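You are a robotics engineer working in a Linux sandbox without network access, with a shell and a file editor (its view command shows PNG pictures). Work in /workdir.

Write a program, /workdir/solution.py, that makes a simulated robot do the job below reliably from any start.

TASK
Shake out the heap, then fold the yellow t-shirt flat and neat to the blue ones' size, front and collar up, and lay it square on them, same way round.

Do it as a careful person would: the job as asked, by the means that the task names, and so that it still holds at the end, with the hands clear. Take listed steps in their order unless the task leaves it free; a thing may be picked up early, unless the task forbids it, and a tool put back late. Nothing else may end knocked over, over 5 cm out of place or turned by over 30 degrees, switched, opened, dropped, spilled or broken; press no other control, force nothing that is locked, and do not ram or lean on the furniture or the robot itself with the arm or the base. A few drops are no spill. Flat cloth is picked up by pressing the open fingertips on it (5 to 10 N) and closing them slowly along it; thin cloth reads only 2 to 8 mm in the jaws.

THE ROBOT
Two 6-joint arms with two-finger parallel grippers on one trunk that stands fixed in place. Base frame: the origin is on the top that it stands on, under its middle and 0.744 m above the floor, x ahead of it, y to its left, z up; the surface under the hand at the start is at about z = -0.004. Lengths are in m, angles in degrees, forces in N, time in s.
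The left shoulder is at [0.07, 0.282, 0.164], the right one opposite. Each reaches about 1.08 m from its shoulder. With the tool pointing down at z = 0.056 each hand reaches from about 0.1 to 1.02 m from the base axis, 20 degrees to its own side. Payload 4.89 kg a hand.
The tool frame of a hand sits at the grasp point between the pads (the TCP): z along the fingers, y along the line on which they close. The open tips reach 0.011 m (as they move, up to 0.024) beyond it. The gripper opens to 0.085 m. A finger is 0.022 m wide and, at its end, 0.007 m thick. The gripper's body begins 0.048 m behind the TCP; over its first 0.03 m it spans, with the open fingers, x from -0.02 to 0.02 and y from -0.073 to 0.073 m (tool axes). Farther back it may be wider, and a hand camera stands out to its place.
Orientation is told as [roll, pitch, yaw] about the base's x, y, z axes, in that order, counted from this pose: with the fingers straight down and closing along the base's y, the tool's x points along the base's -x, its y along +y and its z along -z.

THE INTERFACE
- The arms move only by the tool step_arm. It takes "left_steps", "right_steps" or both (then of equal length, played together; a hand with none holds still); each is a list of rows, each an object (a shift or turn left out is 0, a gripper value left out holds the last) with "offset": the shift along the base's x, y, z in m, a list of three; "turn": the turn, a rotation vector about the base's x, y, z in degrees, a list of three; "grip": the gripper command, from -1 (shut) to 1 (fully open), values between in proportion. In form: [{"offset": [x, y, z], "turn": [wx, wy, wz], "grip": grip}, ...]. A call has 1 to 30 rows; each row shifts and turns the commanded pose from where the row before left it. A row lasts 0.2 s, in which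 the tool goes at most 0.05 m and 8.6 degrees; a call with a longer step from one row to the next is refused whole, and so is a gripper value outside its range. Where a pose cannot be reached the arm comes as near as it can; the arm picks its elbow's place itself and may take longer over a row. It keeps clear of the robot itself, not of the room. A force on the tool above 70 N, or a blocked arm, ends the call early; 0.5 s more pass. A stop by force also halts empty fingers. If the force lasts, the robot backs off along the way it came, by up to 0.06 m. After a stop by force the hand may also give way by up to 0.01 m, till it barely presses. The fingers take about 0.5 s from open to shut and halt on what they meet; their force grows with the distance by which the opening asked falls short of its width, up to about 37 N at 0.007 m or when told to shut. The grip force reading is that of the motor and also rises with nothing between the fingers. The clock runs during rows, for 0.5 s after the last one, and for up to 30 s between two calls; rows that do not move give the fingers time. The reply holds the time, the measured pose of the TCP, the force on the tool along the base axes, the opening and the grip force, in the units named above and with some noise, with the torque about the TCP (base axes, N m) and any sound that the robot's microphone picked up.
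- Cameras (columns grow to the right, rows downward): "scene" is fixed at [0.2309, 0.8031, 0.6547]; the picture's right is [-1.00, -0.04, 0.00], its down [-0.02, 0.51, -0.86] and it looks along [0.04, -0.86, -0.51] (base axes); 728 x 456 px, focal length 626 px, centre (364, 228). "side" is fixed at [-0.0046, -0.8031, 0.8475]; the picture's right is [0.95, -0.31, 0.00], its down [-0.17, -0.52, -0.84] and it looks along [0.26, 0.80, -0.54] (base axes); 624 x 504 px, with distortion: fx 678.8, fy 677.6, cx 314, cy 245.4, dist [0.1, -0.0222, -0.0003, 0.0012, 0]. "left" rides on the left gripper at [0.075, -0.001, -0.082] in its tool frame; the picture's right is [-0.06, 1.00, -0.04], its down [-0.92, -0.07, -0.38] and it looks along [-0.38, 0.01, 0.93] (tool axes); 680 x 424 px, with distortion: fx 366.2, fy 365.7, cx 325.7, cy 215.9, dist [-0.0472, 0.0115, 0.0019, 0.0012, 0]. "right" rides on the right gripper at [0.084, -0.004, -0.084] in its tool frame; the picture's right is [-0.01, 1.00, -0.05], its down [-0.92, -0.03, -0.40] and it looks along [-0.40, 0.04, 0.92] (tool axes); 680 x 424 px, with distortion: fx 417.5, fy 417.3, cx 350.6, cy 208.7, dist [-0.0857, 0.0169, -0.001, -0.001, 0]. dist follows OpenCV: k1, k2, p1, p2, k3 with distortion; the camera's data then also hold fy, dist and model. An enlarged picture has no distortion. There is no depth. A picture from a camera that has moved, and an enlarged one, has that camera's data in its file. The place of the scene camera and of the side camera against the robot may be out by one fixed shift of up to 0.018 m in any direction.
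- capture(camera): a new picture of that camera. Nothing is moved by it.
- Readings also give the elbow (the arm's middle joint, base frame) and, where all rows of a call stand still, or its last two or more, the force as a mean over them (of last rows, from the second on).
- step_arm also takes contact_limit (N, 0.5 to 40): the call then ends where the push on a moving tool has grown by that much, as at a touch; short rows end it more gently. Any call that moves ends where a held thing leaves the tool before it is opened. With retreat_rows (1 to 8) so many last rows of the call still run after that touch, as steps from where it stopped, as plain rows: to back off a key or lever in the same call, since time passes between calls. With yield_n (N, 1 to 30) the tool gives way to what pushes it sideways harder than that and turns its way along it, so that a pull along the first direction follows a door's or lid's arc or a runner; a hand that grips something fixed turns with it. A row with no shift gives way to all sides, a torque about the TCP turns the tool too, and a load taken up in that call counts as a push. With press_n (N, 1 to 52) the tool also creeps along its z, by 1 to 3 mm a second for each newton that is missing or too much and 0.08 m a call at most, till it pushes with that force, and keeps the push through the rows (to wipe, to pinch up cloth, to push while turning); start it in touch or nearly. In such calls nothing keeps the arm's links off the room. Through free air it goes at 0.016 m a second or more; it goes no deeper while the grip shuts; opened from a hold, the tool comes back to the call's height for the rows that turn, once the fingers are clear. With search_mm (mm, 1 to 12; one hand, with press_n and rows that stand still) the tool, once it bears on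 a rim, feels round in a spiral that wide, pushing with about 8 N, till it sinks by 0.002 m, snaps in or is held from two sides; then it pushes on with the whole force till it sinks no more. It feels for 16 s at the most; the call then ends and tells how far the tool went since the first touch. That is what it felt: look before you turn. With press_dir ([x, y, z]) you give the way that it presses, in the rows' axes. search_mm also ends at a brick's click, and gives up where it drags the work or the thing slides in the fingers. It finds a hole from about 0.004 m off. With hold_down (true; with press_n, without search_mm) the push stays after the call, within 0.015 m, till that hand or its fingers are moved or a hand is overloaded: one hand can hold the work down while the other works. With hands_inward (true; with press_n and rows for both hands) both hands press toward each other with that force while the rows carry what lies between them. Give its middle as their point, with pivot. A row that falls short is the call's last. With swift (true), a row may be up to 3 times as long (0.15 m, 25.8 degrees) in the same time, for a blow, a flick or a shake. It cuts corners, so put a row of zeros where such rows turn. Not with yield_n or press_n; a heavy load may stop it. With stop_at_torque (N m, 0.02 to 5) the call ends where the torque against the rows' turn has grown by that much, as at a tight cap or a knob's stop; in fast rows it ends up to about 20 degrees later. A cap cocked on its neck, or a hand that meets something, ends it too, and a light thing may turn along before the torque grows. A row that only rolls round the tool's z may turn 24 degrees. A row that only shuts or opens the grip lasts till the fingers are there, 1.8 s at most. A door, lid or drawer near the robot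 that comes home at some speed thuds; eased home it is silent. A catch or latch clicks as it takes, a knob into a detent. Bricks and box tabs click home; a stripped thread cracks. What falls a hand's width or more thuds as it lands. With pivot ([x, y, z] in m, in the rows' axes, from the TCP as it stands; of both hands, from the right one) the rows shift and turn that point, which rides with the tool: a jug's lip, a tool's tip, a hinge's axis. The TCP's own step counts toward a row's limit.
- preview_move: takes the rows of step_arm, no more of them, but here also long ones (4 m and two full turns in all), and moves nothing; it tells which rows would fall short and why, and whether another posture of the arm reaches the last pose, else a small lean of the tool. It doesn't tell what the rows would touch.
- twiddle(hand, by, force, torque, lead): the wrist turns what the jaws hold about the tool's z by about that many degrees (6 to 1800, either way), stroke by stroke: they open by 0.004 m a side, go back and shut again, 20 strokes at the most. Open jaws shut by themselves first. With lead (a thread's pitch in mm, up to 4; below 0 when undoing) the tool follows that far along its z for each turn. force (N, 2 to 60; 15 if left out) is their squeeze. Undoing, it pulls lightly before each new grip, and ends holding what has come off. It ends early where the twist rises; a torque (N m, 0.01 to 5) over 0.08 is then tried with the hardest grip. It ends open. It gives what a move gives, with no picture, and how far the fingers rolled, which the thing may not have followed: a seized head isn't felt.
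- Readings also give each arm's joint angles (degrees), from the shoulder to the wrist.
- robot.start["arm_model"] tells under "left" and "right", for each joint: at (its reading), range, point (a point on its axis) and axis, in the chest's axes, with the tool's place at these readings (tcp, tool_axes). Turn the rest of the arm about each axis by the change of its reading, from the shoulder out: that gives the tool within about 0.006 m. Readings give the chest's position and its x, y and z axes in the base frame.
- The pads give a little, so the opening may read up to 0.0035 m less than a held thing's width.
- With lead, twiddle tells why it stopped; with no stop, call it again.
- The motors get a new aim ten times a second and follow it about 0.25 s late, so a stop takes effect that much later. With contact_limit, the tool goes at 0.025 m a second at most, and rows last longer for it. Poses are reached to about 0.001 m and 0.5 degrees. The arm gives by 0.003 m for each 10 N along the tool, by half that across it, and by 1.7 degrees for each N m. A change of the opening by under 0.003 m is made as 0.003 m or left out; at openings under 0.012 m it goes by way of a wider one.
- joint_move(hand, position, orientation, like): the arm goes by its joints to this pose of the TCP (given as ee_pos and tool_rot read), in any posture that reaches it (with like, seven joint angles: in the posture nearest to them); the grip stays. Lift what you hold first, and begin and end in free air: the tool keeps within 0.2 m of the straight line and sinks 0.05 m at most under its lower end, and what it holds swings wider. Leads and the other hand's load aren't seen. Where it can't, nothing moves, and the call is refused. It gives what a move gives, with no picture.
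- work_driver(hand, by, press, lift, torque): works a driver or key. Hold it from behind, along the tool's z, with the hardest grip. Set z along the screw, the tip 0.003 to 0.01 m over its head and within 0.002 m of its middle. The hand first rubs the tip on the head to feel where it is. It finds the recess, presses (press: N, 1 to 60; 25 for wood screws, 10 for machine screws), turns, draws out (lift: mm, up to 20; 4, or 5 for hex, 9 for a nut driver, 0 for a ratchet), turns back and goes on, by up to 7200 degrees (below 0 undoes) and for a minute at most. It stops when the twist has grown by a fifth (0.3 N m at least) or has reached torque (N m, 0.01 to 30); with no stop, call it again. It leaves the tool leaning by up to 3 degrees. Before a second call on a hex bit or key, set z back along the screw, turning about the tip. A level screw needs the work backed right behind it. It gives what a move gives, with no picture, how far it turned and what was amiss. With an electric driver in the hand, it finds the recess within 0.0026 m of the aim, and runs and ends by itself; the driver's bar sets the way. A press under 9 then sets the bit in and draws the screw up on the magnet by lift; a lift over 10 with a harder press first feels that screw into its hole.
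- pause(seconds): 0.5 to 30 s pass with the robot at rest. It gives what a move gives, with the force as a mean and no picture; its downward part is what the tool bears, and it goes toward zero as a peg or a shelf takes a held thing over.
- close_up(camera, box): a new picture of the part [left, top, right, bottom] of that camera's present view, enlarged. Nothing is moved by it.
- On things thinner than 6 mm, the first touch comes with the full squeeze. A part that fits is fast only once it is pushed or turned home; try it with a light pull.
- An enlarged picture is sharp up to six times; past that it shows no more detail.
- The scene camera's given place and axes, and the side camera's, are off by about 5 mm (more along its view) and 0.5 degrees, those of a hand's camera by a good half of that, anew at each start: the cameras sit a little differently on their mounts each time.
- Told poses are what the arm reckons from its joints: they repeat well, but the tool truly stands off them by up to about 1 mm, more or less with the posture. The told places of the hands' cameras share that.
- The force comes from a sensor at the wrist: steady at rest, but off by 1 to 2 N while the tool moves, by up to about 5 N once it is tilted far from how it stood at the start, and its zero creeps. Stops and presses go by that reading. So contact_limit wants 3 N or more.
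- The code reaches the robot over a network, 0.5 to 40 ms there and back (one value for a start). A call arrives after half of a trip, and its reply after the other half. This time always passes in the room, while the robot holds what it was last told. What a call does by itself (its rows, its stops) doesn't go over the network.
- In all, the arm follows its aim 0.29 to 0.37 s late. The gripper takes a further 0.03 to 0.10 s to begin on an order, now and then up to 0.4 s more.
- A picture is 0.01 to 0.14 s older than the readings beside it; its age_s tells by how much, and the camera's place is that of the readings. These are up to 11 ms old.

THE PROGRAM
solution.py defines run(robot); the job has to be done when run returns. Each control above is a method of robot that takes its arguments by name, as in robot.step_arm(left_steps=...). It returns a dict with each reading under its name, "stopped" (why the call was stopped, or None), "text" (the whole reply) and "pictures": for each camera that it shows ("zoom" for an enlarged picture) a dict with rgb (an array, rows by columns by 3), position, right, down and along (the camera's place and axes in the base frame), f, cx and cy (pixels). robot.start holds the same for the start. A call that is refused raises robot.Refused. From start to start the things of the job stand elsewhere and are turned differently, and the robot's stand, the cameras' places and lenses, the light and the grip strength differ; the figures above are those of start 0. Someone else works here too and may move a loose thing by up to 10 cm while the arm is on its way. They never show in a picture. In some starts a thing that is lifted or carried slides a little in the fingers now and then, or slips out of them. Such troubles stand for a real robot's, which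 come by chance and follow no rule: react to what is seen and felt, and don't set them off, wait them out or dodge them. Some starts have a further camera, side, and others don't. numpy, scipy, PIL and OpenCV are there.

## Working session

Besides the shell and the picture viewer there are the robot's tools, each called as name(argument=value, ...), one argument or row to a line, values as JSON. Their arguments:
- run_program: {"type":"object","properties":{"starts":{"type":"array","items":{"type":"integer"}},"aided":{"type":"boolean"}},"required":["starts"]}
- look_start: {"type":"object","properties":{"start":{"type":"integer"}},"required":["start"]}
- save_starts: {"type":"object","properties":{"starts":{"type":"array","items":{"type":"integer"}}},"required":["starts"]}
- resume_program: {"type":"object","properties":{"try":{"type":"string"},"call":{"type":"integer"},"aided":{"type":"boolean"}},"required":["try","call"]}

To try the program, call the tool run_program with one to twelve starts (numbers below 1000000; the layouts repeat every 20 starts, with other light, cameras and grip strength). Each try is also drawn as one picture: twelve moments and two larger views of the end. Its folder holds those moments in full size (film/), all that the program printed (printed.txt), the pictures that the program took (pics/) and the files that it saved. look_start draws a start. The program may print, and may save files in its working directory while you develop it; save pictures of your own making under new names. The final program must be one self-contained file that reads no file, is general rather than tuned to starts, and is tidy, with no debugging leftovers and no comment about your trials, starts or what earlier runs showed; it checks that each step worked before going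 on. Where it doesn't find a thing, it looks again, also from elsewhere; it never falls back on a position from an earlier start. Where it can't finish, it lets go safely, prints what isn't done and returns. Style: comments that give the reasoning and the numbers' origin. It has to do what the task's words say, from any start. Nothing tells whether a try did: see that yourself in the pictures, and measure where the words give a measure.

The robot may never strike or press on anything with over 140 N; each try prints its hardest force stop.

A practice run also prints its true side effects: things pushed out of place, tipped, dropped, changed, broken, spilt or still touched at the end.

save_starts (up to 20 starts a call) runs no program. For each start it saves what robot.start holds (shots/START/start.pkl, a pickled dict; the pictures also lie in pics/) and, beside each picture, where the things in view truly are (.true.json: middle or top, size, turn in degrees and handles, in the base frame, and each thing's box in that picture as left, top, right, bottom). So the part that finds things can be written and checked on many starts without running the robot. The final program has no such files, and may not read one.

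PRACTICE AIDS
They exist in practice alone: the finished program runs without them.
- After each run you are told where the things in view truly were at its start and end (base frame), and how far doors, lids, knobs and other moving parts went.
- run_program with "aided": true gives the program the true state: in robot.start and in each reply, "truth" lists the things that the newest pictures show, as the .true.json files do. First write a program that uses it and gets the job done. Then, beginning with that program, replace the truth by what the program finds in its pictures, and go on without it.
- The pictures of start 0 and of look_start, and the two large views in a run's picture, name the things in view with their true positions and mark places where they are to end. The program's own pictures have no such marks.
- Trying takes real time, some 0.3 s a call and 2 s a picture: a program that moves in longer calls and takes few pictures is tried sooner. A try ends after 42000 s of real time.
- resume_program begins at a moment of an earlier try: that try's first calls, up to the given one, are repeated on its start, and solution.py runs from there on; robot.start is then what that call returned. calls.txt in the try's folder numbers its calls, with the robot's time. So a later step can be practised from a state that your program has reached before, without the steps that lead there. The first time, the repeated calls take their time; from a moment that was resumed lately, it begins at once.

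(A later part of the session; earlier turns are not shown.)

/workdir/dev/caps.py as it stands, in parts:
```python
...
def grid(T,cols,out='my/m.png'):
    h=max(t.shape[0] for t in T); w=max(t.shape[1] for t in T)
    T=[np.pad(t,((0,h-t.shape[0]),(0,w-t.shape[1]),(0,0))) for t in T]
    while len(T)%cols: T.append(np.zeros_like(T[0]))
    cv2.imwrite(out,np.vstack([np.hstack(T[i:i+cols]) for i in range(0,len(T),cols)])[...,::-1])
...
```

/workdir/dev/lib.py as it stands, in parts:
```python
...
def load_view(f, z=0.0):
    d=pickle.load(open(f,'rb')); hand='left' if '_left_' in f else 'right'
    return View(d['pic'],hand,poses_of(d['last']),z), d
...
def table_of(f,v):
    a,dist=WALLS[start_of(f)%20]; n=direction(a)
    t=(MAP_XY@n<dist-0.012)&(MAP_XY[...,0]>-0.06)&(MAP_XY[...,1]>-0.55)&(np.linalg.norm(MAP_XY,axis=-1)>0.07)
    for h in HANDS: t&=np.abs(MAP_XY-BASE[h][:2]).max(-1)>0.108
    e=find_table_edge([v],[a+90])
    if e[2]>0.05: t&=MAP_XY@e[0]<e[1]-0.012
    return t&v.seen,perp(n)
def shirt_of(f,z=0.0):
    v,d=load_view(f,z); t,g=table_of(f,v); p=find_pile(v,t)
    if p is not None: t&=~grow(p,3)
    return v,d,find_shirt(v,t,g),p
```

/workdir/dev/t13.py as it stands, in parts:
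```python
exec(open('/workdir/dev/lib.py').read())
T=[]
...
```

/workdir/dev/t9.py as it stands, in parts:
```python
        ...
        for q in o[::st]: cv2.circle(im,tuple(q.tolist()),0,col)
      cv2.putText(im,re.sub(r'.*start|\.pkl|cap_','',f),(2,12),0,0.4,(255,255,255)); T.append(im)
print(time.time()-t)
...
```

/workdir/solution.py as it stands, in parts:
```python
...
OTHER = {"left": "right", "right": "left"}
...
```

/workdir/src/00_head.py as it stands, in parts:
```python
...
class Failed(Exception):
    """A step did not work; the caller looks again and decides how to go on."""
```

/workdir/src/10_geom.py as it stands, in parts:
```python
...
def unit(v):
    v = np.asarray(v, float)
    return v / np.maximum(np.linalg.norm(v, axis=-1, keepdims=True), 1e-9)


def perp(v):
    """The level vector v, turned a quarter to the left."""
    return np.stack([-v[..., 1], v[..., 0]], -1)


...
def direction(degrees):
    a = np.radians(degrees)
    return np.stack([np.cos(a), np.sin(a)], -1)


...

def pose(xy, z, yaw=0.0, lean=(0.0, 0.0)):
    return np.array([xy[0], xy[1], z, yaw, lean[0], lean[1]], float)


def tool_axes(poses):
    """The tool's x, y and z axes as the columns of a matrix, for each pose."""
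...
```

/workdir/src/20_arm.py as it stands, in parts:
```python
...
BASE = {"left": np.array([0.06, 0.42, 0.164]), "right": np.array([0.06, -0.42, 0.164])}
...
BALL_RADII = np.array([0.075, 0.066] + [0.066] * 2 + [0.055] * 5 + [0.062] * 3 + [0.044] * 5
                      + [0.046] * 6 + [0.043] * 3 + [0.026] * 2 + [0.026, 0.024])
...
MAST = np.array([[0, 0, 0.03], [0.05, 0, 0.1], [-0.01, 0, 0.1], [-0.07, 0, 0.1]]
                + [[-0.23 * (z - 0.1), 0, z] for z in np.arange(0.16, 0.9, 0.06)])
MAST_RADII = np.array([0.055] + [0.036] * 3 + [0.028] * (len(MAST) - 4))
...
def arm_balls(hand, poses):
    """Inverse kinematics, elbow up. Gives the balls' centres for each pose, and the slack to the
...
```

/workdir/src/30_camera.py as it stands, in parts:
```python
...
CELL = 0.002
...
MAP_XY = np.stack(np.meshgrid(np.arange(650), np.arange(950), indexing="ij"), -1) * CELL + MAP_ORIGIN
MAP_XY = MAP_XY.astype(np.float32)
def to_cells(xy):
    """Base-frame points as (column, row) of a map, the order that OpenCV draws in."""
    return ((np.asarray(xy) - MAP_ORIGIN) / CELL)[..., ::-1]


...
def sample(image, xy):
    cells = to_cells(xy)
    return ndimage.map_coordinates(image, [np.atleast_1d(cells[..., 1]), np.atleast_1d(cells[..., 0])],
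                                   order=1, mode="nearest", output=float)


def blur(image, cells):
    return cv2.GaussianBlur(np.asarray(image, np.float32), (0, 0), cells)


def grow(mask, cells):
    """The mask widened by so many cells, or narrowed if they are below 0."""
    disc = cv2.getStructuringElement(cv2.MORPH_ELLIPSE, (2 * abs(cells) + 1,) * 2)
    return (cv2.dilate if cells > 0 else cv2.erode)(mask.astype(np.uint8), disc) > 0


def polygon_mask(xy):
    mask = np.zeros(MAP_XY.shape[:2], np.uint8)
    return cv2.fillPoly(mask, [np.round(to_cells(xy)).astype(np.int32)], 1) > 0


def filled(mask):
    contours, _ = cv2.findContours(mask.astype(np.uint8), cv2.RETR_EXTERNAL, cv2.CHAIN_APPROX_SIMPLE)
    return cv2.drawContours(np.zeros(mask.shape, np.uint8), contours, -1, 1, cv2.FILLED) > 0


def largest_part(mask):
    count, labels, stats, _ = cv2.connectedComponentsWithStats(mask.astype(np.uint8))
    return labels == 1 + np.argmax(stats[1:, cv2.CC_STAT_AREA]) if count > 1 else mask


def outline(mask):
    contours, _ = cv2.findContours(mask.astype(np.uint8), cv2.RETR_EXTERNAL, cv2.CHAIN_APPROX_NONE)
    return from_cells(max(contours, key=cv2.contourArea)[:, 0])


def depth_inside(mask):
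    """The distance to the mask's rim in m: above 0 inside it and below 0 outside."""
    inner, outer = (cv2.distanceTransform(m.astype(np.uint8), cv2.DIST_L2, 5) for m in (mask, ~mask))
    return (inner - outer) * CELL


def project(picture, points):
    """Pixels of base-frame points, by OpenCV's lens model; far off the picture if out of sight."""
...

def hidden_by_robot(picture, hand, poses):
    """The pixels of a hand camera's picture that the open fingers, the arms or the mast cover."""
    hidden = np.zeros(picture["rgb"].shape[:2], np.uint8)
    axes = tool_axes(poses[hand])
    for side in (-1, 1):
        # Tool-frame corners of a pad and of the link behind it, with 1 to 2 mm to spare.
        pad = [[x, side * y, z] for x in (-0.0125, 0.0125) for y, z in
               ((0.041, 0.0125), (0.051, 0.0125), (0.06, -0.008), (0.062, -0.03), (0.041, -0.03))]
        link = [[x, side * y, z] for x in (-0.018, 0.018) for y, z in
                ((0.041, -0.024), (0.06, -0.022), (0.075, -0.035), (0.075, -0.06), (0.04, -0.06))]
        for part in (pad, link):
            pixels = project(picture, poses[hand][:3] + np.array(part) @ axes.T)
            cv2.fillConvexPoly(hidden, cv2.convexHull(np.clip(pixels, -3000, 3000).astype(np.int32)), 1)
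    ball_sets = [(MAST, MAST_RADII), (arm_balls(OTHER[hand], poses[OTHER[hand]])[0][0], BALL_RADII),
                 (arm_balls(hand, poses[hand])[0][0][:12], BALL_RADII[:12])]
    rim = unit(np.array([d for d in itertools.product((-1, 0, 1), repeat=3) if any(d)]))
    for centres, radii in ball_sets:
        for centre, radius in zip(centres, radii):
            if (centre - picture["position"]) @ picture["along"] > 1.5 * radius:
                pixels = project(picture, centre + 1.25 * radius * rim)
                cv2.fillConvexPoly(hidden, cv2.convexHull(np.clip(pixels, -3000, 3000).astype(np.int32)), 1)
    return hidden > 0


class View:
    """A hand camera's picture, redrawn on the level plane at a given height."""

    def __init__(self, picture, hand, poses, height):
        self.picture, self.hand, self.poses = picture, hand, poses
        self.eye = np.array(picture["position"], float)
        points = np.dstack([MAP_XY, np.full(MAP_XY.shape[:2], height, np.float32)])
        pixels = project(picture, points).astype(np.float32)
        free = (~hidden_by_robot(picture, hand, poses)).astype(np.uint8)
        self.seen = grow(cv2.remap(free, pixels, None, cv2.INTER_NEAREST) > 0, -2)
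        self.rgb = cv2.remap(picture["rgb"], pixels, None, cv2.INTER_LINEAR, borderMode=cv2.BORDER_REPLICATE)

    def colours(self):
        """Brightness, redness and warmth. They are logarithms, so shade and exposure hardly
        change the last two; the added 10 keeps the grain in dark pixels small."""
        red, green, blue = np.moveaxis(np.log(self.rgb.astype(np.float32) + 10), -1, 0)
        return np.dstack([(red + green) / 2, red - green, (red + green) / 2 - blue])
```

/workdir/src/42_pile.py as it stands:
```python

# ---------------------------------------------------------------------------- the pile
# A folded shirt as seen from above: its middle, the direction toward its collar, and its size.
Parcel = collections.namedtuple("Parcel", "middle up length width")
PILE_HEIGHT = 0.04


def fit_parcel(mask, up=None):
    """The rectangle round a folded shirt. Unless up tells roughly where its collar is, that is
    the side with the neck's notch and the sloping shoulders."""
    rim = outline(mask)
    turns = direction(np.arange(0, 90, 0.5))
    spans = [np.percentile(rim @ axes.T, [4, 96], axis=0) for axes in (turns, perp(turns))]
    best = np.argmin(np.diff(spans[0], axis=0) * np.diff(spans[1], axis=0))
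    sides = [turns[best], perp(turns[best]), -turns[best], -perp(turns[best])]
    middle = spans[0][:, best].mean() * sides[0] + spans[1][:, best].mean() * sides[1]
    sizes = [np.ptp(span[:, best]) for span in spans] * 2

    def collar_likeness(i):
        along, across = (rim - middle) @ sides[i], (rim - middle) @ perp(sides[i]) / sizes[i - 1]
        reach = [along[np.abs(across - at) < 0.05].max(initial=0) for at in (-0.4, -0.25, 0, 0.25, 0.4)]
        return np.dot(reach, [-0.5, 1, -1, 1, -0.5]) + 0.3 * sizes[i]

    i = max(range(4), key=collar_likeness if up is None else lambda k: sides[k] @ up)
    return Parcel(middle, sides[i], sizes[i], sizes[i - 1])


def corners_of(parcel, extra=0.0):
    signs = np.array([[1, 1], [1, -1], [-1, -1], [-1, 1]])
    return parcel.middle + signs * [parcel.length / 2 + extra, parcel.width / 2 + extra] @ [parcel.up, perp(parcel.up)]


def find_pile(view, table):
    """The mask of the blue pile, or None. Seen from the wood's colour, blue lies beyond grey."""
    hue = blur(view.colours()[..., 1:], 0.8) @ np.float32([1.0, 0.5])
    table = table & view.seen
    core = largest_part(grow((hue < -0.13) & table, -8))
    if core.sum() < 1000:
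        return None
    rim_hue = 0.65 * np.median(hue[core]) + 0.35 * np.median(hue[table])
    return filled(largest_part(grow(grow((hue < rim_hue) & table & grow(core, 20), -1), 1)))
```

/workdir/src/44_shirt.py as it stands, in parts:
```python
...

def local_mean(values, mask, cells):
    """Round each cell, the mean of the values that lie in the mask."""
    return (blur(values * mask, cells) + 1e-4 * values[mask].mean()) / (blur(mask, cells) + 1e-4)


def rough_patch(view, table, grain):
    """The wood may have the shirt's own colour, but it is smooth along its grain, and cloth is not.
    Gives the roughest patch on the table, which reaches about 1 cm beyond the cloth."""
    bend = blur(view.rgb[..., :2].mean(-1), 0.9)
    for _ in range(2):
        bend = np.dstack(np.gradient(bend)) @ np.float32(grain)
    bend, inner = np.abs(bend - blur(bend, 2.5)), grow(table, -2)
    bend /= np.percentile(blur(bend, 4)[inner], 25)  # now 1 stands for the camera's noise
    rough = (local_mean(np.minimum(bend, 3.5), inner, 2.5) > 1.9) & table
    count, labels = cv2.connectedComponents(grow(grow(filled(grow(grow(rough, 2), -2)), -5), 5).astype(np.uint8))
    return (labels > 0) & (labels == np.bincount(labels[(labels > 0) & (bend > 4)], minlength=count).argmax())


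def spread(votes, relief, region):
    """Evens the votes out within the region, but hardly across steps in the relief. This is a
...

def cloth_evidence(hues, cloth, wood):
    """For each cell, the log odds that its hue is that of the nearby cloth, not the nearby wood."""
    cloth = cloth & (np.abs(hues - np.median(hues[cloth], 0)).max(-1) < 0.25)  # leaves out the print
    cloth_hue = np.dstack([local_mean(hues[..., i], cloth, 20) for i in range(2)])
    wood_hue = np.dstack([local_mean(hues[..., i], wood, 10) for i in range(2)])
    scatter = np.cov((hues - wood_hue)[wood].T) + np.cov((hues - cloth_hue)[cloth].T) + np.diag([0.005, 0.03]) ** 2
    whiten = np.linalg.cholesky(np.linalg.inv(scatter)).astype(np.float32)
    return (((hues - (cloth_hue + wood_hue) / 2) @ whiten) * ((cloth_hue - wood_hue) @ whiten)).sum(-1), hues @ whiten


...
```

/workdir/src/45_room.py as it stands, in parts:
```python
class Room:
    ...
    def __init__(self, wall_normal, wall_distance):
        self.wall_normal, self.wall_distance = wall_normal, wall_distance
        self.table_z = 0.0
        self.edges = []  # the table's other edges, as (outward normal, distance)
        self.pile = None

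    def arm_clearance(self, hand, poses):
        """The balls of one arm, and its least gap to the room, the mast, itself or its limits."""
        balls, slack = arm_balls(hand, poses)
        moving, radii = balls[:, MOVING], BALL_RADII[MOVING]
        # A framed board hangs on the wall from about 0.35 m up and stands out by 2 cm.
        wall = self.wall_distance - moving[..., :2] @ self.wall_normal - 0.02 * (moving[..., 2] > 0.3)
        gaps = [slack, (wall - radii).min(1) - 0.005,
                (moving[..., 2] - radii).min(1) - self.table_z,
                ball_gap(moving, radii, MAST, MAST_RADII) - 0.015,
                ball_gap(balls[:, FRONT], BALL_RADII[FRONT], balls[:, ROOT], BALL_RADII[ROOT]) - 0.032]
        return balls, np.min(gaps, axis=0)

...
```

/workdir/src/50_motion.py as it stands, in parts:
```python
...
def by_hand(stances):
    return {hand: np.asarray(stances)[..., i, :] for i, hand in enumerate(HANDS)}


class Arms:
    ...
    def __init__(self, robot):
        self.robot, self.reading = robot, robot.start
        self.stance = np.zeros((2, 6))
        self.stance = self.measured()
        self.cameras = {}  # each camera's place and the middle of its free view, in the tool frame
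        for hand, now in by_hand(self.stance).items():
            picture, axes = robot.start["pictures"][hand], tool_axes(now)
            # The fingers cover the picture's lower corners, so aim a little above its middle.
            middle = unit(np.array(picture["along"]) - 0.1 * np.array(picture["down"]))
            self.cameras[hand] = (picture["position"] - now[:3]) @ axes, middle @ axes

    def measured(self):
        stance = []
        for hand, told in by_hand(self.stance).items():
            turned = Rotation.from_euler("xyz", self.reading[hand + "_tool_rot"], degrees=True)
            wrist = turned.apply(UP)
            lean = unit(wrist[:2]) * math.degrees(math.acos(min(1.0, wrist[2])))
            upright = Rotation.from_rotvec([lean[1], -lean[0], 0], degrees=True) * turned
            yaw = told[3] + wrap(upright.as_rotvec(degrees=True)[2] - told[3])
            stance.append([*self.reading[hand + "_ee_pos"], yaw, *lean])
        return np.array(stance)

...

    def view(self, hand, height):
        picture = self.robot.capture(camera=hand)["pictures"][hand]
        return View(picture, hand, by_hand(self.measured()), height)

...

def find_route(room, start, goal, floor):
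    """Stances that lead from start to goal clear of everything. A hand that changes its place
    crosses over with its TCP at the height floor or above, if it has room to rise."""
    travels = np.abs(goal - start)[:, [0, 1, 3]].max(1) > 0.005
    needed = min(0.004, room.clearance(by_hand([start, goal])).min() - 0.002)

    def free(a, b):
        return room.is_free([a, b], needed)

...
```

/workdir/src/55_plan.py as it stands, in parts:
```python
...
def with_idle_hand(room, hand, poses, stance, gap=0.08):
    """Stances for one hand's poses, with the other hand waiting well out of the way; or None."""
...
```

View /workdir/my/m.png

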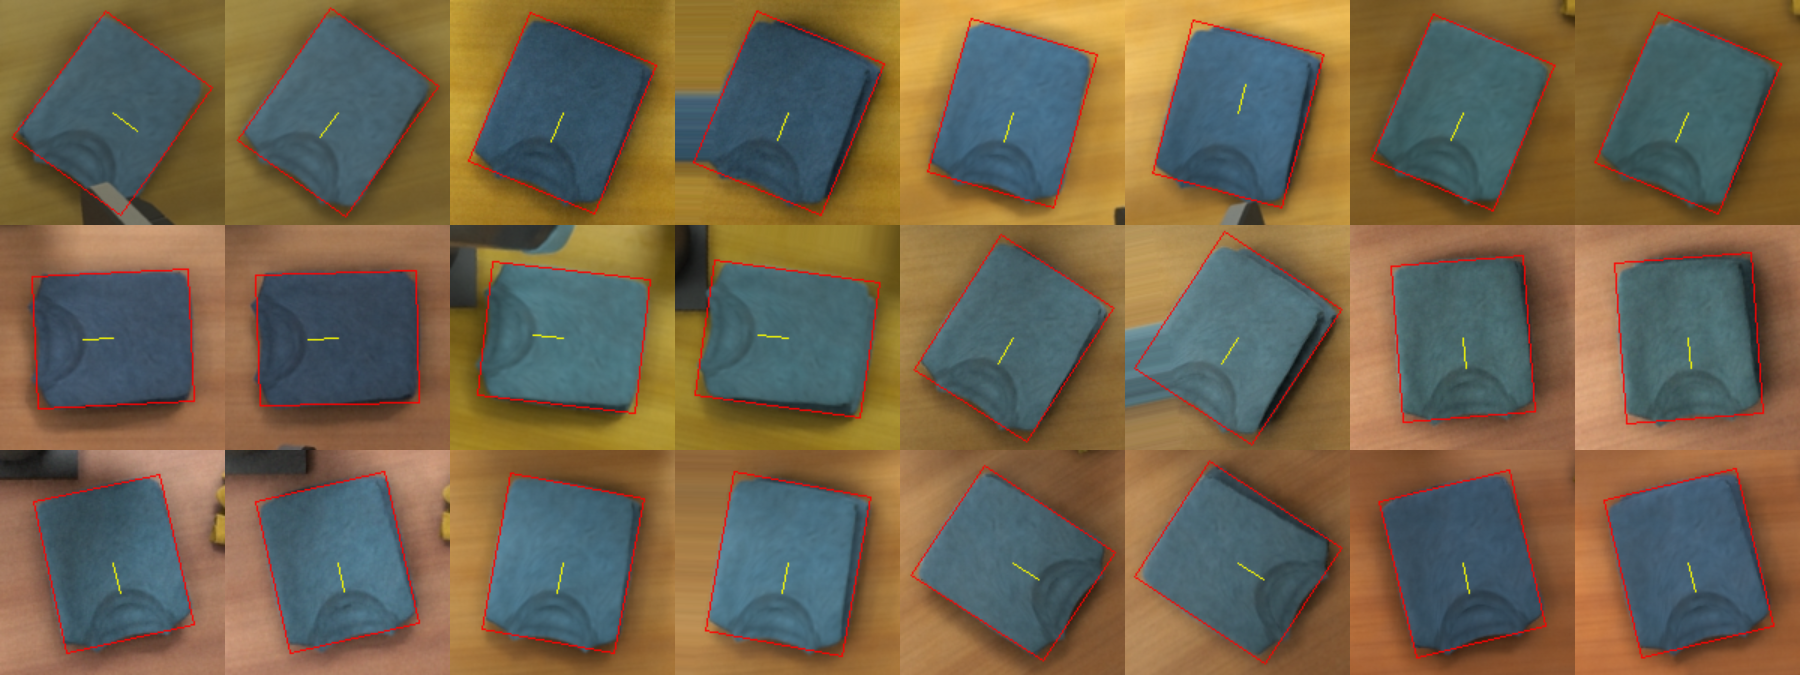

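```bash
cd /workdir && mkdir -p old && cp -r src old/src_a && python3 - <<'EOF'
import re
def sub(path, old, new, count=1):
    s=open(path).read(); assert old in s, (path, old); open(path,'w').write(s.replace(old,new,count))

# geometry: local frames
sub('src/10_geom.py','''def pose(xy''','''def placed(points, origin, along):
    """Base-frame places of points that are given along a direction and to the left of it."""
    return origin + np.asarray(points, float) @ [along, perp(along)]


def pose(xy''')

open('src/42_pile.py','w').write('''

# ---------------------------------------------------------------------------- the pile
# A folded shirt as seen from above: its middle, the direction toward its collar, and its size.
Parcel = collections.namedtuple("Parcel", "middle up length width")
PILE_HEIGHT = 0.04  # two folded shirts of 2 cm each


def fit_parcel(mask, up=None):
    """The rectangle round a folded shirt, turned as near to up as it can be, or else lengthwise."""
    rim = outline(mask)
    turns = direction(np.arange(0, 90, 0.5))
    spans = [np.percentile(rim @ axes.T, [4, 96], axis=0) for axes in (turns, perp(turns))]
    best = np.argmin(np.diff(spans[0], axis=0) * np.diff(spans[1], axis=0))
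    sides = [turns[best], perp(turns[best]), -turns[best], -perp(turns[best])]
    middle = spans[0][:, best].mean() * sides[0] + spans[1][:, best].mean() * sides[1]
    sizes = [np.ptp(span[:, best]) for span in spans] * 2
    i = np.argmax(sizes if up is None else np.dot(sides, up))
    return Parcel(middle, sides[i], sizes[i], sizes[i - 1])


def corners_of(parcel, extra=0.0):
    signs = np.array([[1, 1], [1, -1], [-1, -1], [-1, 1]])
    return placed(signs * [parcel.length / 2 + extra, parcel.width / 2 + extra], parcel.middle, parcel.up)


def find_blue(view, table):
    """The mask of the blue cloth on the table. Seen from the wood's colour, blue lies beyond grey."""
    hue = blur(view.colours()[..., 1:], 0.8) @ np.float32([1.0, 0.5])
    core = grow((hue < -0.13) & table, -3)
    if not core.any():
        return core
    rim_hue = 0.65 * np.median(hue[core]) + 0.35 * np.median(hue[table])
    return grow(grow((hue < rim_hue) & table & grow(core, 12), -1), 1)


def fit_pile(view, mask):
    """The pile as a Parcel. Its collar is at the end where the seams draw dark lines."""
    pile, light = fit_parcel(mask), view.colours()[..., 0]
    lines = np.maximum(local_mean(light, grow(mask, -4), 3) - blur(light, 0.8), 0) ** 2 * grow(mask, -10)

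    def lines_at(up):
        return lines[np.linalg.norm(MAP_XY - pile.middle - pile.length / 2 * up, axis=-1) < 0.065].sum()

    return pile._replace(up=max(pile.up, -pile.up, key=lines_at))
''')

s=open('src/44_shirt.py').read()
a=s.index('def local_mean'); b=s.index('def rough_patch')
lm=s[a:b]; s=s[:a]+s[b:]
sub('src/30_camera.py','def grow(',lm+'def grow(')
a=s.index('def cloth_evidence')
s=s[:a]+'''def cloth_evidence(colours, cloth, wood):
    """For each cell, the log odds that its hue is that of the nearby cloth and not of the nearby
    wood; and the hues, in units of their scatter."""
    cloth = cloth & (np.abs(colours - np.median(colours[cloth], 0))[..., 1:].max(-1) < 0.3)  # not the print
    means = [np.dstack([local_mean(colours[..., i], mask, cells) for i in range(3)])
             for mask, cells in ((cloth, 20), (wood, 10))]
    scatter = np.cov((colours - means[0])[cloth].T) + np.cov((colours - means[1])[wood].T)
    hues = np.vstack([-scatter[0, 1:] / scatter[0, 0], np.eye(2)])  # takes out what goes with the shade
    hues = hues @ np.linalg.cholesky(np.linalg.inv(hues.T @ scatter @ hues + np.diag([0.005, 0.03]) ** 2))
    here, cloth_hue, wood_hue = (image @ np.float32(hues) for image in (colours, *means))
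    return ((here - (cloth_hue + wood_hue) / 2) * (cloth_hue - wood_hue)).sum(-1), here


def find_shirt(view, table, grain):
    """The mask of the shirt within the part of the table that is in sight, or None."""
    if table.sum() < 8000:
        return None
    colours = blur(view.colours(), 0.8)
    rough = rough_patch(view, table, grain, colours[..., 2] > 0.55)
    core, outer = grow(rough, -8), grow(filled(grow(rough, 12)), -10)
    for _ in range(2):
        ring = grow(outer, 12) & ~outer & table
        if core.sum() < 500 or ring.sum() < 500:
            return None
        evidence, hues = cloth_evidence(colours, core, ring)
        votes = 0.01 * np.clip(evidence, -6, 6) + 0.08 * core - 0.03 * ~grow(rough, 2)
        deep, relief = grow(core, -4), np.dstack([60 * colours[..., 0], 2 * hues])
        shirt = deep | (spread(votes, relief, grow(outer, 12) & ~deep & table) > 0)
        shirt = largest_part(grow(grow(filled(shirt), -2), 2))
        core, outer = grow(shirt, -6), grow(shirt, 3)
    DBG.update(rough=rough, score=evidence)
    return shirt
DBG = {}
'''
s=s.replace("def rough_patch(view, table, grain):","def rough_patch(view, table, grain, warm):")
s=s.replace("""    return (labels > 0) & (labels == np.bincount(labels[(labels > 0) & (bend > 4)], minlength=count).argmax())""","""    # Glare is rough too, but it is pale and lacks the hard edges of folds and hems.
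    hard = np.bincount(labels[(labels > 0) & (bend > 4) & warm], minlength=count)
    return (labels == hard.argmax()) & (hard.max() > 100)""")
open('src/44_shirt.py','w').write(s)

open('src/46_shape.py','w').write('''

# ---------------------------------------------------------------------------- the shirt's shape
# One half of the flat shirt's outline, measured down from the back of the neck and out from the
# middle: neck, collar, shoulder, both corners of the cuff, armpit and hem. Its size is fitted.
HALF_OUTLINE = np.array([[0.003, 0.0], [-0.01, 0.05], [0.003, 0.062], [0.028, 0.138], [0.105, 0.25],
                         [0.183, 0.19], [0.163, 0.155], [0.422, 0.155]])
SHOULDER, CUFF, HEM = HALF_OUTLINE[[3, 4, 7]]
OUTLINE = np.vstack([HALF_OUTLINE * [1, -1], HALF_OUTLINE[:0:-1]])
# down leads from the neck to the hem. gaps tells for each point of RIM how far the cloth's rim
# lies outside it, and matched whether both rims run together there.
Shirt = collections.namedtuple("Shirt", "neck down size gaps matched")


def rim_points(polygon):
    """A point for each centimetre of a polygon's rim, and the outward normals there."""
    closed = np.vstack([polygon, polygon[:1]])
    way = np.r_[0, np.cumsum(np.linalg.norm(np.diff(closed, axis=0), axis=1))]
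    points = np.stack([np.interp(np.arange(0.005, way[-1], 0.01), way, values) for values in closed.T], 1)
    turning = np.sign(cv2.contourArea(np.float32(polygon), oriented=True))
    return points, -turning * perp(unit(np.roll(points, -1, 0) - np.roll(points, 1, 0)))


RIM, RIM_NORMALS = rim_points(OUTLINE)


def on_shirt(shirt, points):
    return placed(np.multiply(points, shirt.size), shirt.neck, shirt.down)


def fit_shirt(mask):
    """The flat outline, placed so that it follows as much of the mask's rim as it can. What is
    folded over doesn't match, and is left out. Rim points that face the same way vote for a place."""
    points, normals = rim_points(outline(mask))
    depth, centre = blur(depth_inside(mask), 1.0), RIM.mean(0)
    guesses = []
    for turn in range(0, 360, 5):
        i, j = np.nonzero(normals @ placed(RIM_NORMALS, 0, direction(turn)).T > 0.95)
        shifts = points[i] - points.mean(0) - placed(RIM - centre, 0, direction(turn))[j]
        votes = blur(np.histogram2d(*shifts.T, 41, [(-0.205, 0.205)] * 2)[0], 1.0)
        peak = np.array(np.unravel_index(votes.argmax(), votes.shape)) * 0.01 - 0.2
        guesses.append([votes.max(), *(points.mean(0) + peak), turn, 1.0])
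    guesses = np.array(guesses)
    guesses = guesses[guesses[:, 0] == ndimage.maximum_filter1d(guesses[:, 0], 5, mode="wrap")]

    def rim_for(x):
        return placed((RIM - centre) * x[3], x[:2], direction(x[2]))

    def refined(guess):
        def misses(x):
            return np.append(np.arctan(sample(depth, rim_for(x)) / 0.008), (x[3] - 1) / 0.025)

        x = optimize.least_squares(misses, guess, x_scale=[0.01, 0.01, 3, 0.03], diff_step=1e-4, max_nfev=25).x
        rim, down = rim_for(x), direction(x[2])
        near = np.linalg.norm(rim[:, None] - points, axis=-1) < 0.015
        matched = (near & (placed(RIM_NORMALS, 0, down) @ normals.T > 0.8)).any(1)
        beyond = (mask & ~polygon_mask(rim)).sum() * CELL ** 2
        shirt = Shirt(placed(-centre * x[3], x[:2], down), down, x[3], sample(depth, rim), matched)
        return 0.01 * matched.sum() - 15 * beyond, shirt

    return max((refined(guess[1:]) for guess in guesses[np.argsort(-guesses[:, 0])[:6]]), key=lambda fit: fit[0])[1]


def lies_flat_near(shirt, point, radius):
    """Whether the rim follows the outline round this point, on both of the shirt's sides."""
    return all(shirt.matched[np.linalg.norm(RIM * [1, side] - point, axis=1) < radius].mean() > 0.6 for side in (1, -1))


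def print_of(view, mask):
    """The places of the picture on the shirt's front, where it is white or blue."""
    warmth = blur(view.colours()[..., 2], 1.0)
    return MAP_XY[grow((warmth < 0.3 * np.median(warmth[mask])) & grow(mask, -3), -1)]


def rim_near(mask, point, out, reach=0.04):
    """Where a line through the point leaves the cloth, within the reach on either side of it."""
    line = point + np.arange(-reach, reach, 0.001)[:, None] * out
    inside = sample(mask.astype(np.float32), line) > 0.5
    if not inside.any():
        raise Failed("the shirt's rim isn't where its shape has it")
    return line[inside][-1]


def tips_of(mask):
    """The corners that stand out from the mask, as (place, outward direction, angle in degrees)."""
    rim, cells = rim_points(outline(mask))[0], MAP_XY[mask]
    near = np.linalg.norm(rim[:, None] - cells, axis=-1) < 0.04
    angles = 360 * near.sum(1) * CELL ** 2 / (math.pi * 0.04 ** 2)
    chosen = np.flatnonzero((angles == ndimage.minimum_filter1d(angles, 7, mode="wrap")) & (angles < 170))
    outs = [unit(rim[i] - cells[near[i]].mean(0)) for i in chosen]
    return [(rim_near(mask, rim[i], out, 0.015), out, angles[i]) for i, out in zip(chosen, outs)]
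''')

sub('src/45_room.py','''        self.table_z = 0.0
        self.edges = []  # the table's other edges, as (outward normal, distance)
        self.pile = None
''','''        self.grain = perp(wall_normal)  # the wood's grain runs along the wall, to the left
        self.left_edge = BASE["left"][:2] @ self.grain + 0.1  # until it is seen: the arm stands on the table
        self.table_z = 0.0

    def table(self, beyond_right_arm=0.0):
        """The mask of the table's top, without the arms' 0.2 m plates and the mast's foot. At the
        back and on the right, it is sure to reach as far as the robot's feet stand on it."""
        feet = np.array([BASE["left"][:2], BASE["right"][:2]])
        ahead, left = MAP_XY @ self.wall_normal, MAP_XY @ self.grain
        top = (ahead < self.wall_distance - 0.012) & (ahead > min(*feet @ self.wall_normal, 0) - 0.05)
        top &= (left < self.left_edge - 0.012) & (left > feet[1] @ self.grain - beyond_right_arm)
        top &= np.abs(MAP_XY[:, :, None] - feet).max(-1).min(-1) > 0.108
        return top & (np.linalg.norm(MAP_XY, axis=-1) > 0.06)
''')
sub('src/45_room.py','''        gaps = [slack, (wall - radii).min(1) - 0.005,''','''        wall = np.minimum(wall, self.left_edge + 0.1 - moving[..., :2] @ self.grain)  # the fridge stands there
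        gaps = [slack, (wall - radii).min(1) - 0.005,''')

# cameras move from Arms to their own section
s=open('src/50_motion.py').read()
a=s.index('        self.cameras = {}'); b=s.index('    def measured')
s=s[:a]+'\n'+s[b:]
a=s.index('    def view(self'); b=s.index('def find_route')
s=s[:a]+'\n'+s[b:]
open('src/50_motion.py','w').write(s)

open('src/57_look.py','w').write('''

# ---------------------------------------------------------------------------- where to look from

class HandCamera:
    """Foresees a hand camera's view from one of its pictures and the hand's pose at that time."""

    def __init__(self, picture, then):
        self.picture = picture
        self.place = (picture["position"] - then[:3]) @ tool_axes(then)
        self.axes = {name: picture[name] @ tool_axes(then) for name in ("right", "down", "along")}

    def at(self, tool):
        axes = tool_axes(tool)
        return dict(self.picture, position=tool[:3] + axes @ self.place,
                    **{name: axes @ axis for name, axis in self.axes.items()})

    def aimed(self, eyes, target, yaws):
        """The hand's poses that put the camera at these places. The fingers cover the picture's
        lower corners, so the target goes a little above its middle."""
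        middle = unit(self.axes["along"] - 0.1 * self.axes["down"])
        poses = np.zeros((len(eyes), 6))
        poses[:, 3] = yaws
        for _ in range(6):
            poses[:, 4:] -= perp(np.degrees(np.cross(tool_axes(poses) @ middle, unit(target - eyes))))
        poses[:, :3] = eyes - tool_axes(poses) @ self.place
        return poses


def plan_look(room, cameras, stance, area):
    """The hand and the stance that show the most of a polygon on the table, from nearly above."""
    rim = rim_points(area)[0]
    points = np.c_[rim, np.zeros(len(rim))]
    target = (points.min(0) + points.max(0)) / 2
    shifts = np.arange(-0.2, 0.21, 0.1)
    choices = np.array(list(itertools.product(shifts, shifts, (0.48, 0.56, 0.64, 0.72, 0.8), range(-150, 151, 30))))
    options = []
    for hand, camera in cameras.items():
        poses = camera.aimed(target + choices[:, :3], target, choices[:, 3])
        change = poses - by_hand(stance)[hand]
        costs = (np.linalg.norm(choices[:, :2], axis=1) + 0.6 * choices[:, 2]
                 + 0.15 * np.linalg.norm(change[:, :2], axis=1) + np.abs(change[:, 3]) / 900)
        options += [(costs[i], hand, poses[i]) for i in np.flatnonzero(room.arm_clearance(hand, poses)[1] > 0.015)]
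    best = (np.inf, None, None)
    for cost, hand, tool in sorted(options, key=lambda option: option[0])[:500]:
        if cost >= best[0]:
            break
        picture = cameras[hand].at(tool)
        pixels = project(picture, points).astype(np.float32)[None]

        def total(hidden):
            return cost + 6 * (1 - cv2.remap(np.uint8(~hidden), pixels, None, cv2.INTER_NEAREST).mean())

        if total(hidden_by_fingers(picture, tool)) < best[0]:
            stances = with_idle_hand(room, hand, [tool], stance, 0.15)
            if stances is not None:
                option = (total(hidden_by_robot(picture, hand, by_hand(stances[0]))), hand, stances[0])
                best = min(best, option, key=lambda one: one[0])
    if best[1] is None:
        raise Failed("no camera can be brought over the place")
    return best[1:]
''')
sub('src/30_camera.py','''def hidden_by_robot(picture, hand, poses):
    """The pixels of a hand camera's picture that the open fingers, the arms or the mast cover."""
    hidden = np.zeros(picture["rgb"].shape[:2], np.uint8)
    axes = tool_axes(poses[hand])
''','''def covered(picture, bodies):
    """The pixels that convex bodies cover, each given by its corners."""
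    hidden = np.zeros(picture["rgb"].shape[:2], np.uint8)
    for pixels in np.clip(project(picture, bodies), -3000, 3000).astype(np.int32):
        cv2.fillConvexPoly(hidden, cv2.convexHull(pixels), 1)
    return hidden > 0


def hidden_by_fingers(picture, tool):
    parts = []
''')
s=open('src/30_camera.py').read()
a=s.index('        for part in (pad, link):'); b=s.index('class View')
s=s[:a]+'''        parts += [pad, link]
    return covered(picture, tool[:3] + np.array(parts) @ tool_axes(tool).T)


def hidden_by_robot(picture, hand, poses):
    """The pixels of a hand camera's picture that the open fingers, the arms or the mast cover."""
    own, other = (arm_balls(h, poses[h])[0][0] for h in (hand, OTHER[hand]))
    centres, radii = np.vstack([MAST, other, own[:12]]), np.concatenate([MAST_RADII, BALL_RADII, BALL_RADII[:12]])
    ahead = (centres - picture["position"]) @ picture["along"] > 1.5 * radii
    spokes = 1.25 * unit([d for d in itertools.product((-1, 0, 1), repeat=3) if any(d)])
    balls = centres[ahead, None] + radii[ahead, None, None] * spokes
    return covered(picture, balls) | hidden_by_fingers(picture, poses[hand])


'''+s[b:]
open('src/30_camera.py','w').write(s)
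EOF
cat > dev/lib_tail.py <<'EOF'
EOF
python3 - <<'EOF'
s=open('/workdir/dev/lib.py').read()
a=s.index('def shirt_of')
s=s[:a]+'''def shirt_of(f,z=0.0):
    v,d=load_view(f,z); t,g=table_of(f,v); p=find_blue(v,t); p=grow(largest_part(p),0) if grow(p,-12).any() else p&False
    return v,d,find_shirt(v,t&~grow(p,3),g),p
def sub(path, old, new, count=1):
    s=open(path).read(); assert old in s, (path, old); open(path,'w').write(s.replace(old,new,count))
'''
open('/workdir/dev/lib.py','w').write(s)
open('/workdir/dev/ed.py','w').write('''def sub(path, old, new, count=1):
    s=open(path).read(); assert old in s, (path, old); open(path,'w').write(s.replace(old,new,count))
def between(path, first, last, new):
    s=open(path).read(); a=s.index(first); b=s.index(last,a+1) if last else len(s); open(path,'w').write(s[:a]+new+s[b:])
''')
EOF
cat > dev/fit.py <<'EOF'
exec(open('/workdir/dev/lib.py').read())
T=[]; R=int(sys.argv[2]); sc=float(sys.argv[3])
for f in sys.argv[4:]:
    v,d,m,p=shirt_of(f)
    if m is None or m.sum()<6000: continue
    t=time.time(); S=fit_shirt(m); t=time.time()-t
    c,r=np.clip(to_cells(MAP_XY[m].mean(0)).astype(int),R,None)
    im=cv2.resize(v.rgb[r-R:r+R,c-R:c+R],None,fx=sc,fy=sc,interpolation=cv2.INTER_CUBIC)
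    P=lambda q:((to_cells(q)-[c-R,r-R]+.5)*sc-.5).round().astype(np.int32)
    for q in P(outline(m)): cv2.circle(im,tuple(q.tolist()),0,(255,0,255))
    for q,k in zip(P(on_shirt(S,RIM)),S.matched): cv2.circle(im,tuple(q.tolist()),1,(0,255,0) if k else (255,0,0))
    for a,o,ang in tips_of(m): cv2.putText(im,f'{ang:.0f}',tuple((P(a+0.03*o)-[10,-4]).tolist()),0,0.35,(255,255,255))
    cv2.putText(im,re.sub(r'.*start|\.pkl|cap_','',f)+f' {S.matched.sum()} s{S.size:.2f} H{int(lies_flat_near(S,HEM,0.06))} S{int(lies_flat_near(S,SHOULDER,0.06))} p{len(print_of(v,m))}',(2,12),0,0.4,(255,255,255)); T.append(im)
print(t)
grid(T,int(sys.argv[1]))
EOF
python3 dev/fit.py 5 160 1.2 runs/005*{13,15,19,25,33,45,t5}/*left_lay[12].pkl runs/005*6/*left_lay2.pkl runs/007*/*{hem,sh,l}done.pkl runs/008*/*hemdone.pkl runs/009*/*s1done.pkl
```

```text
0.06306934356689453
```

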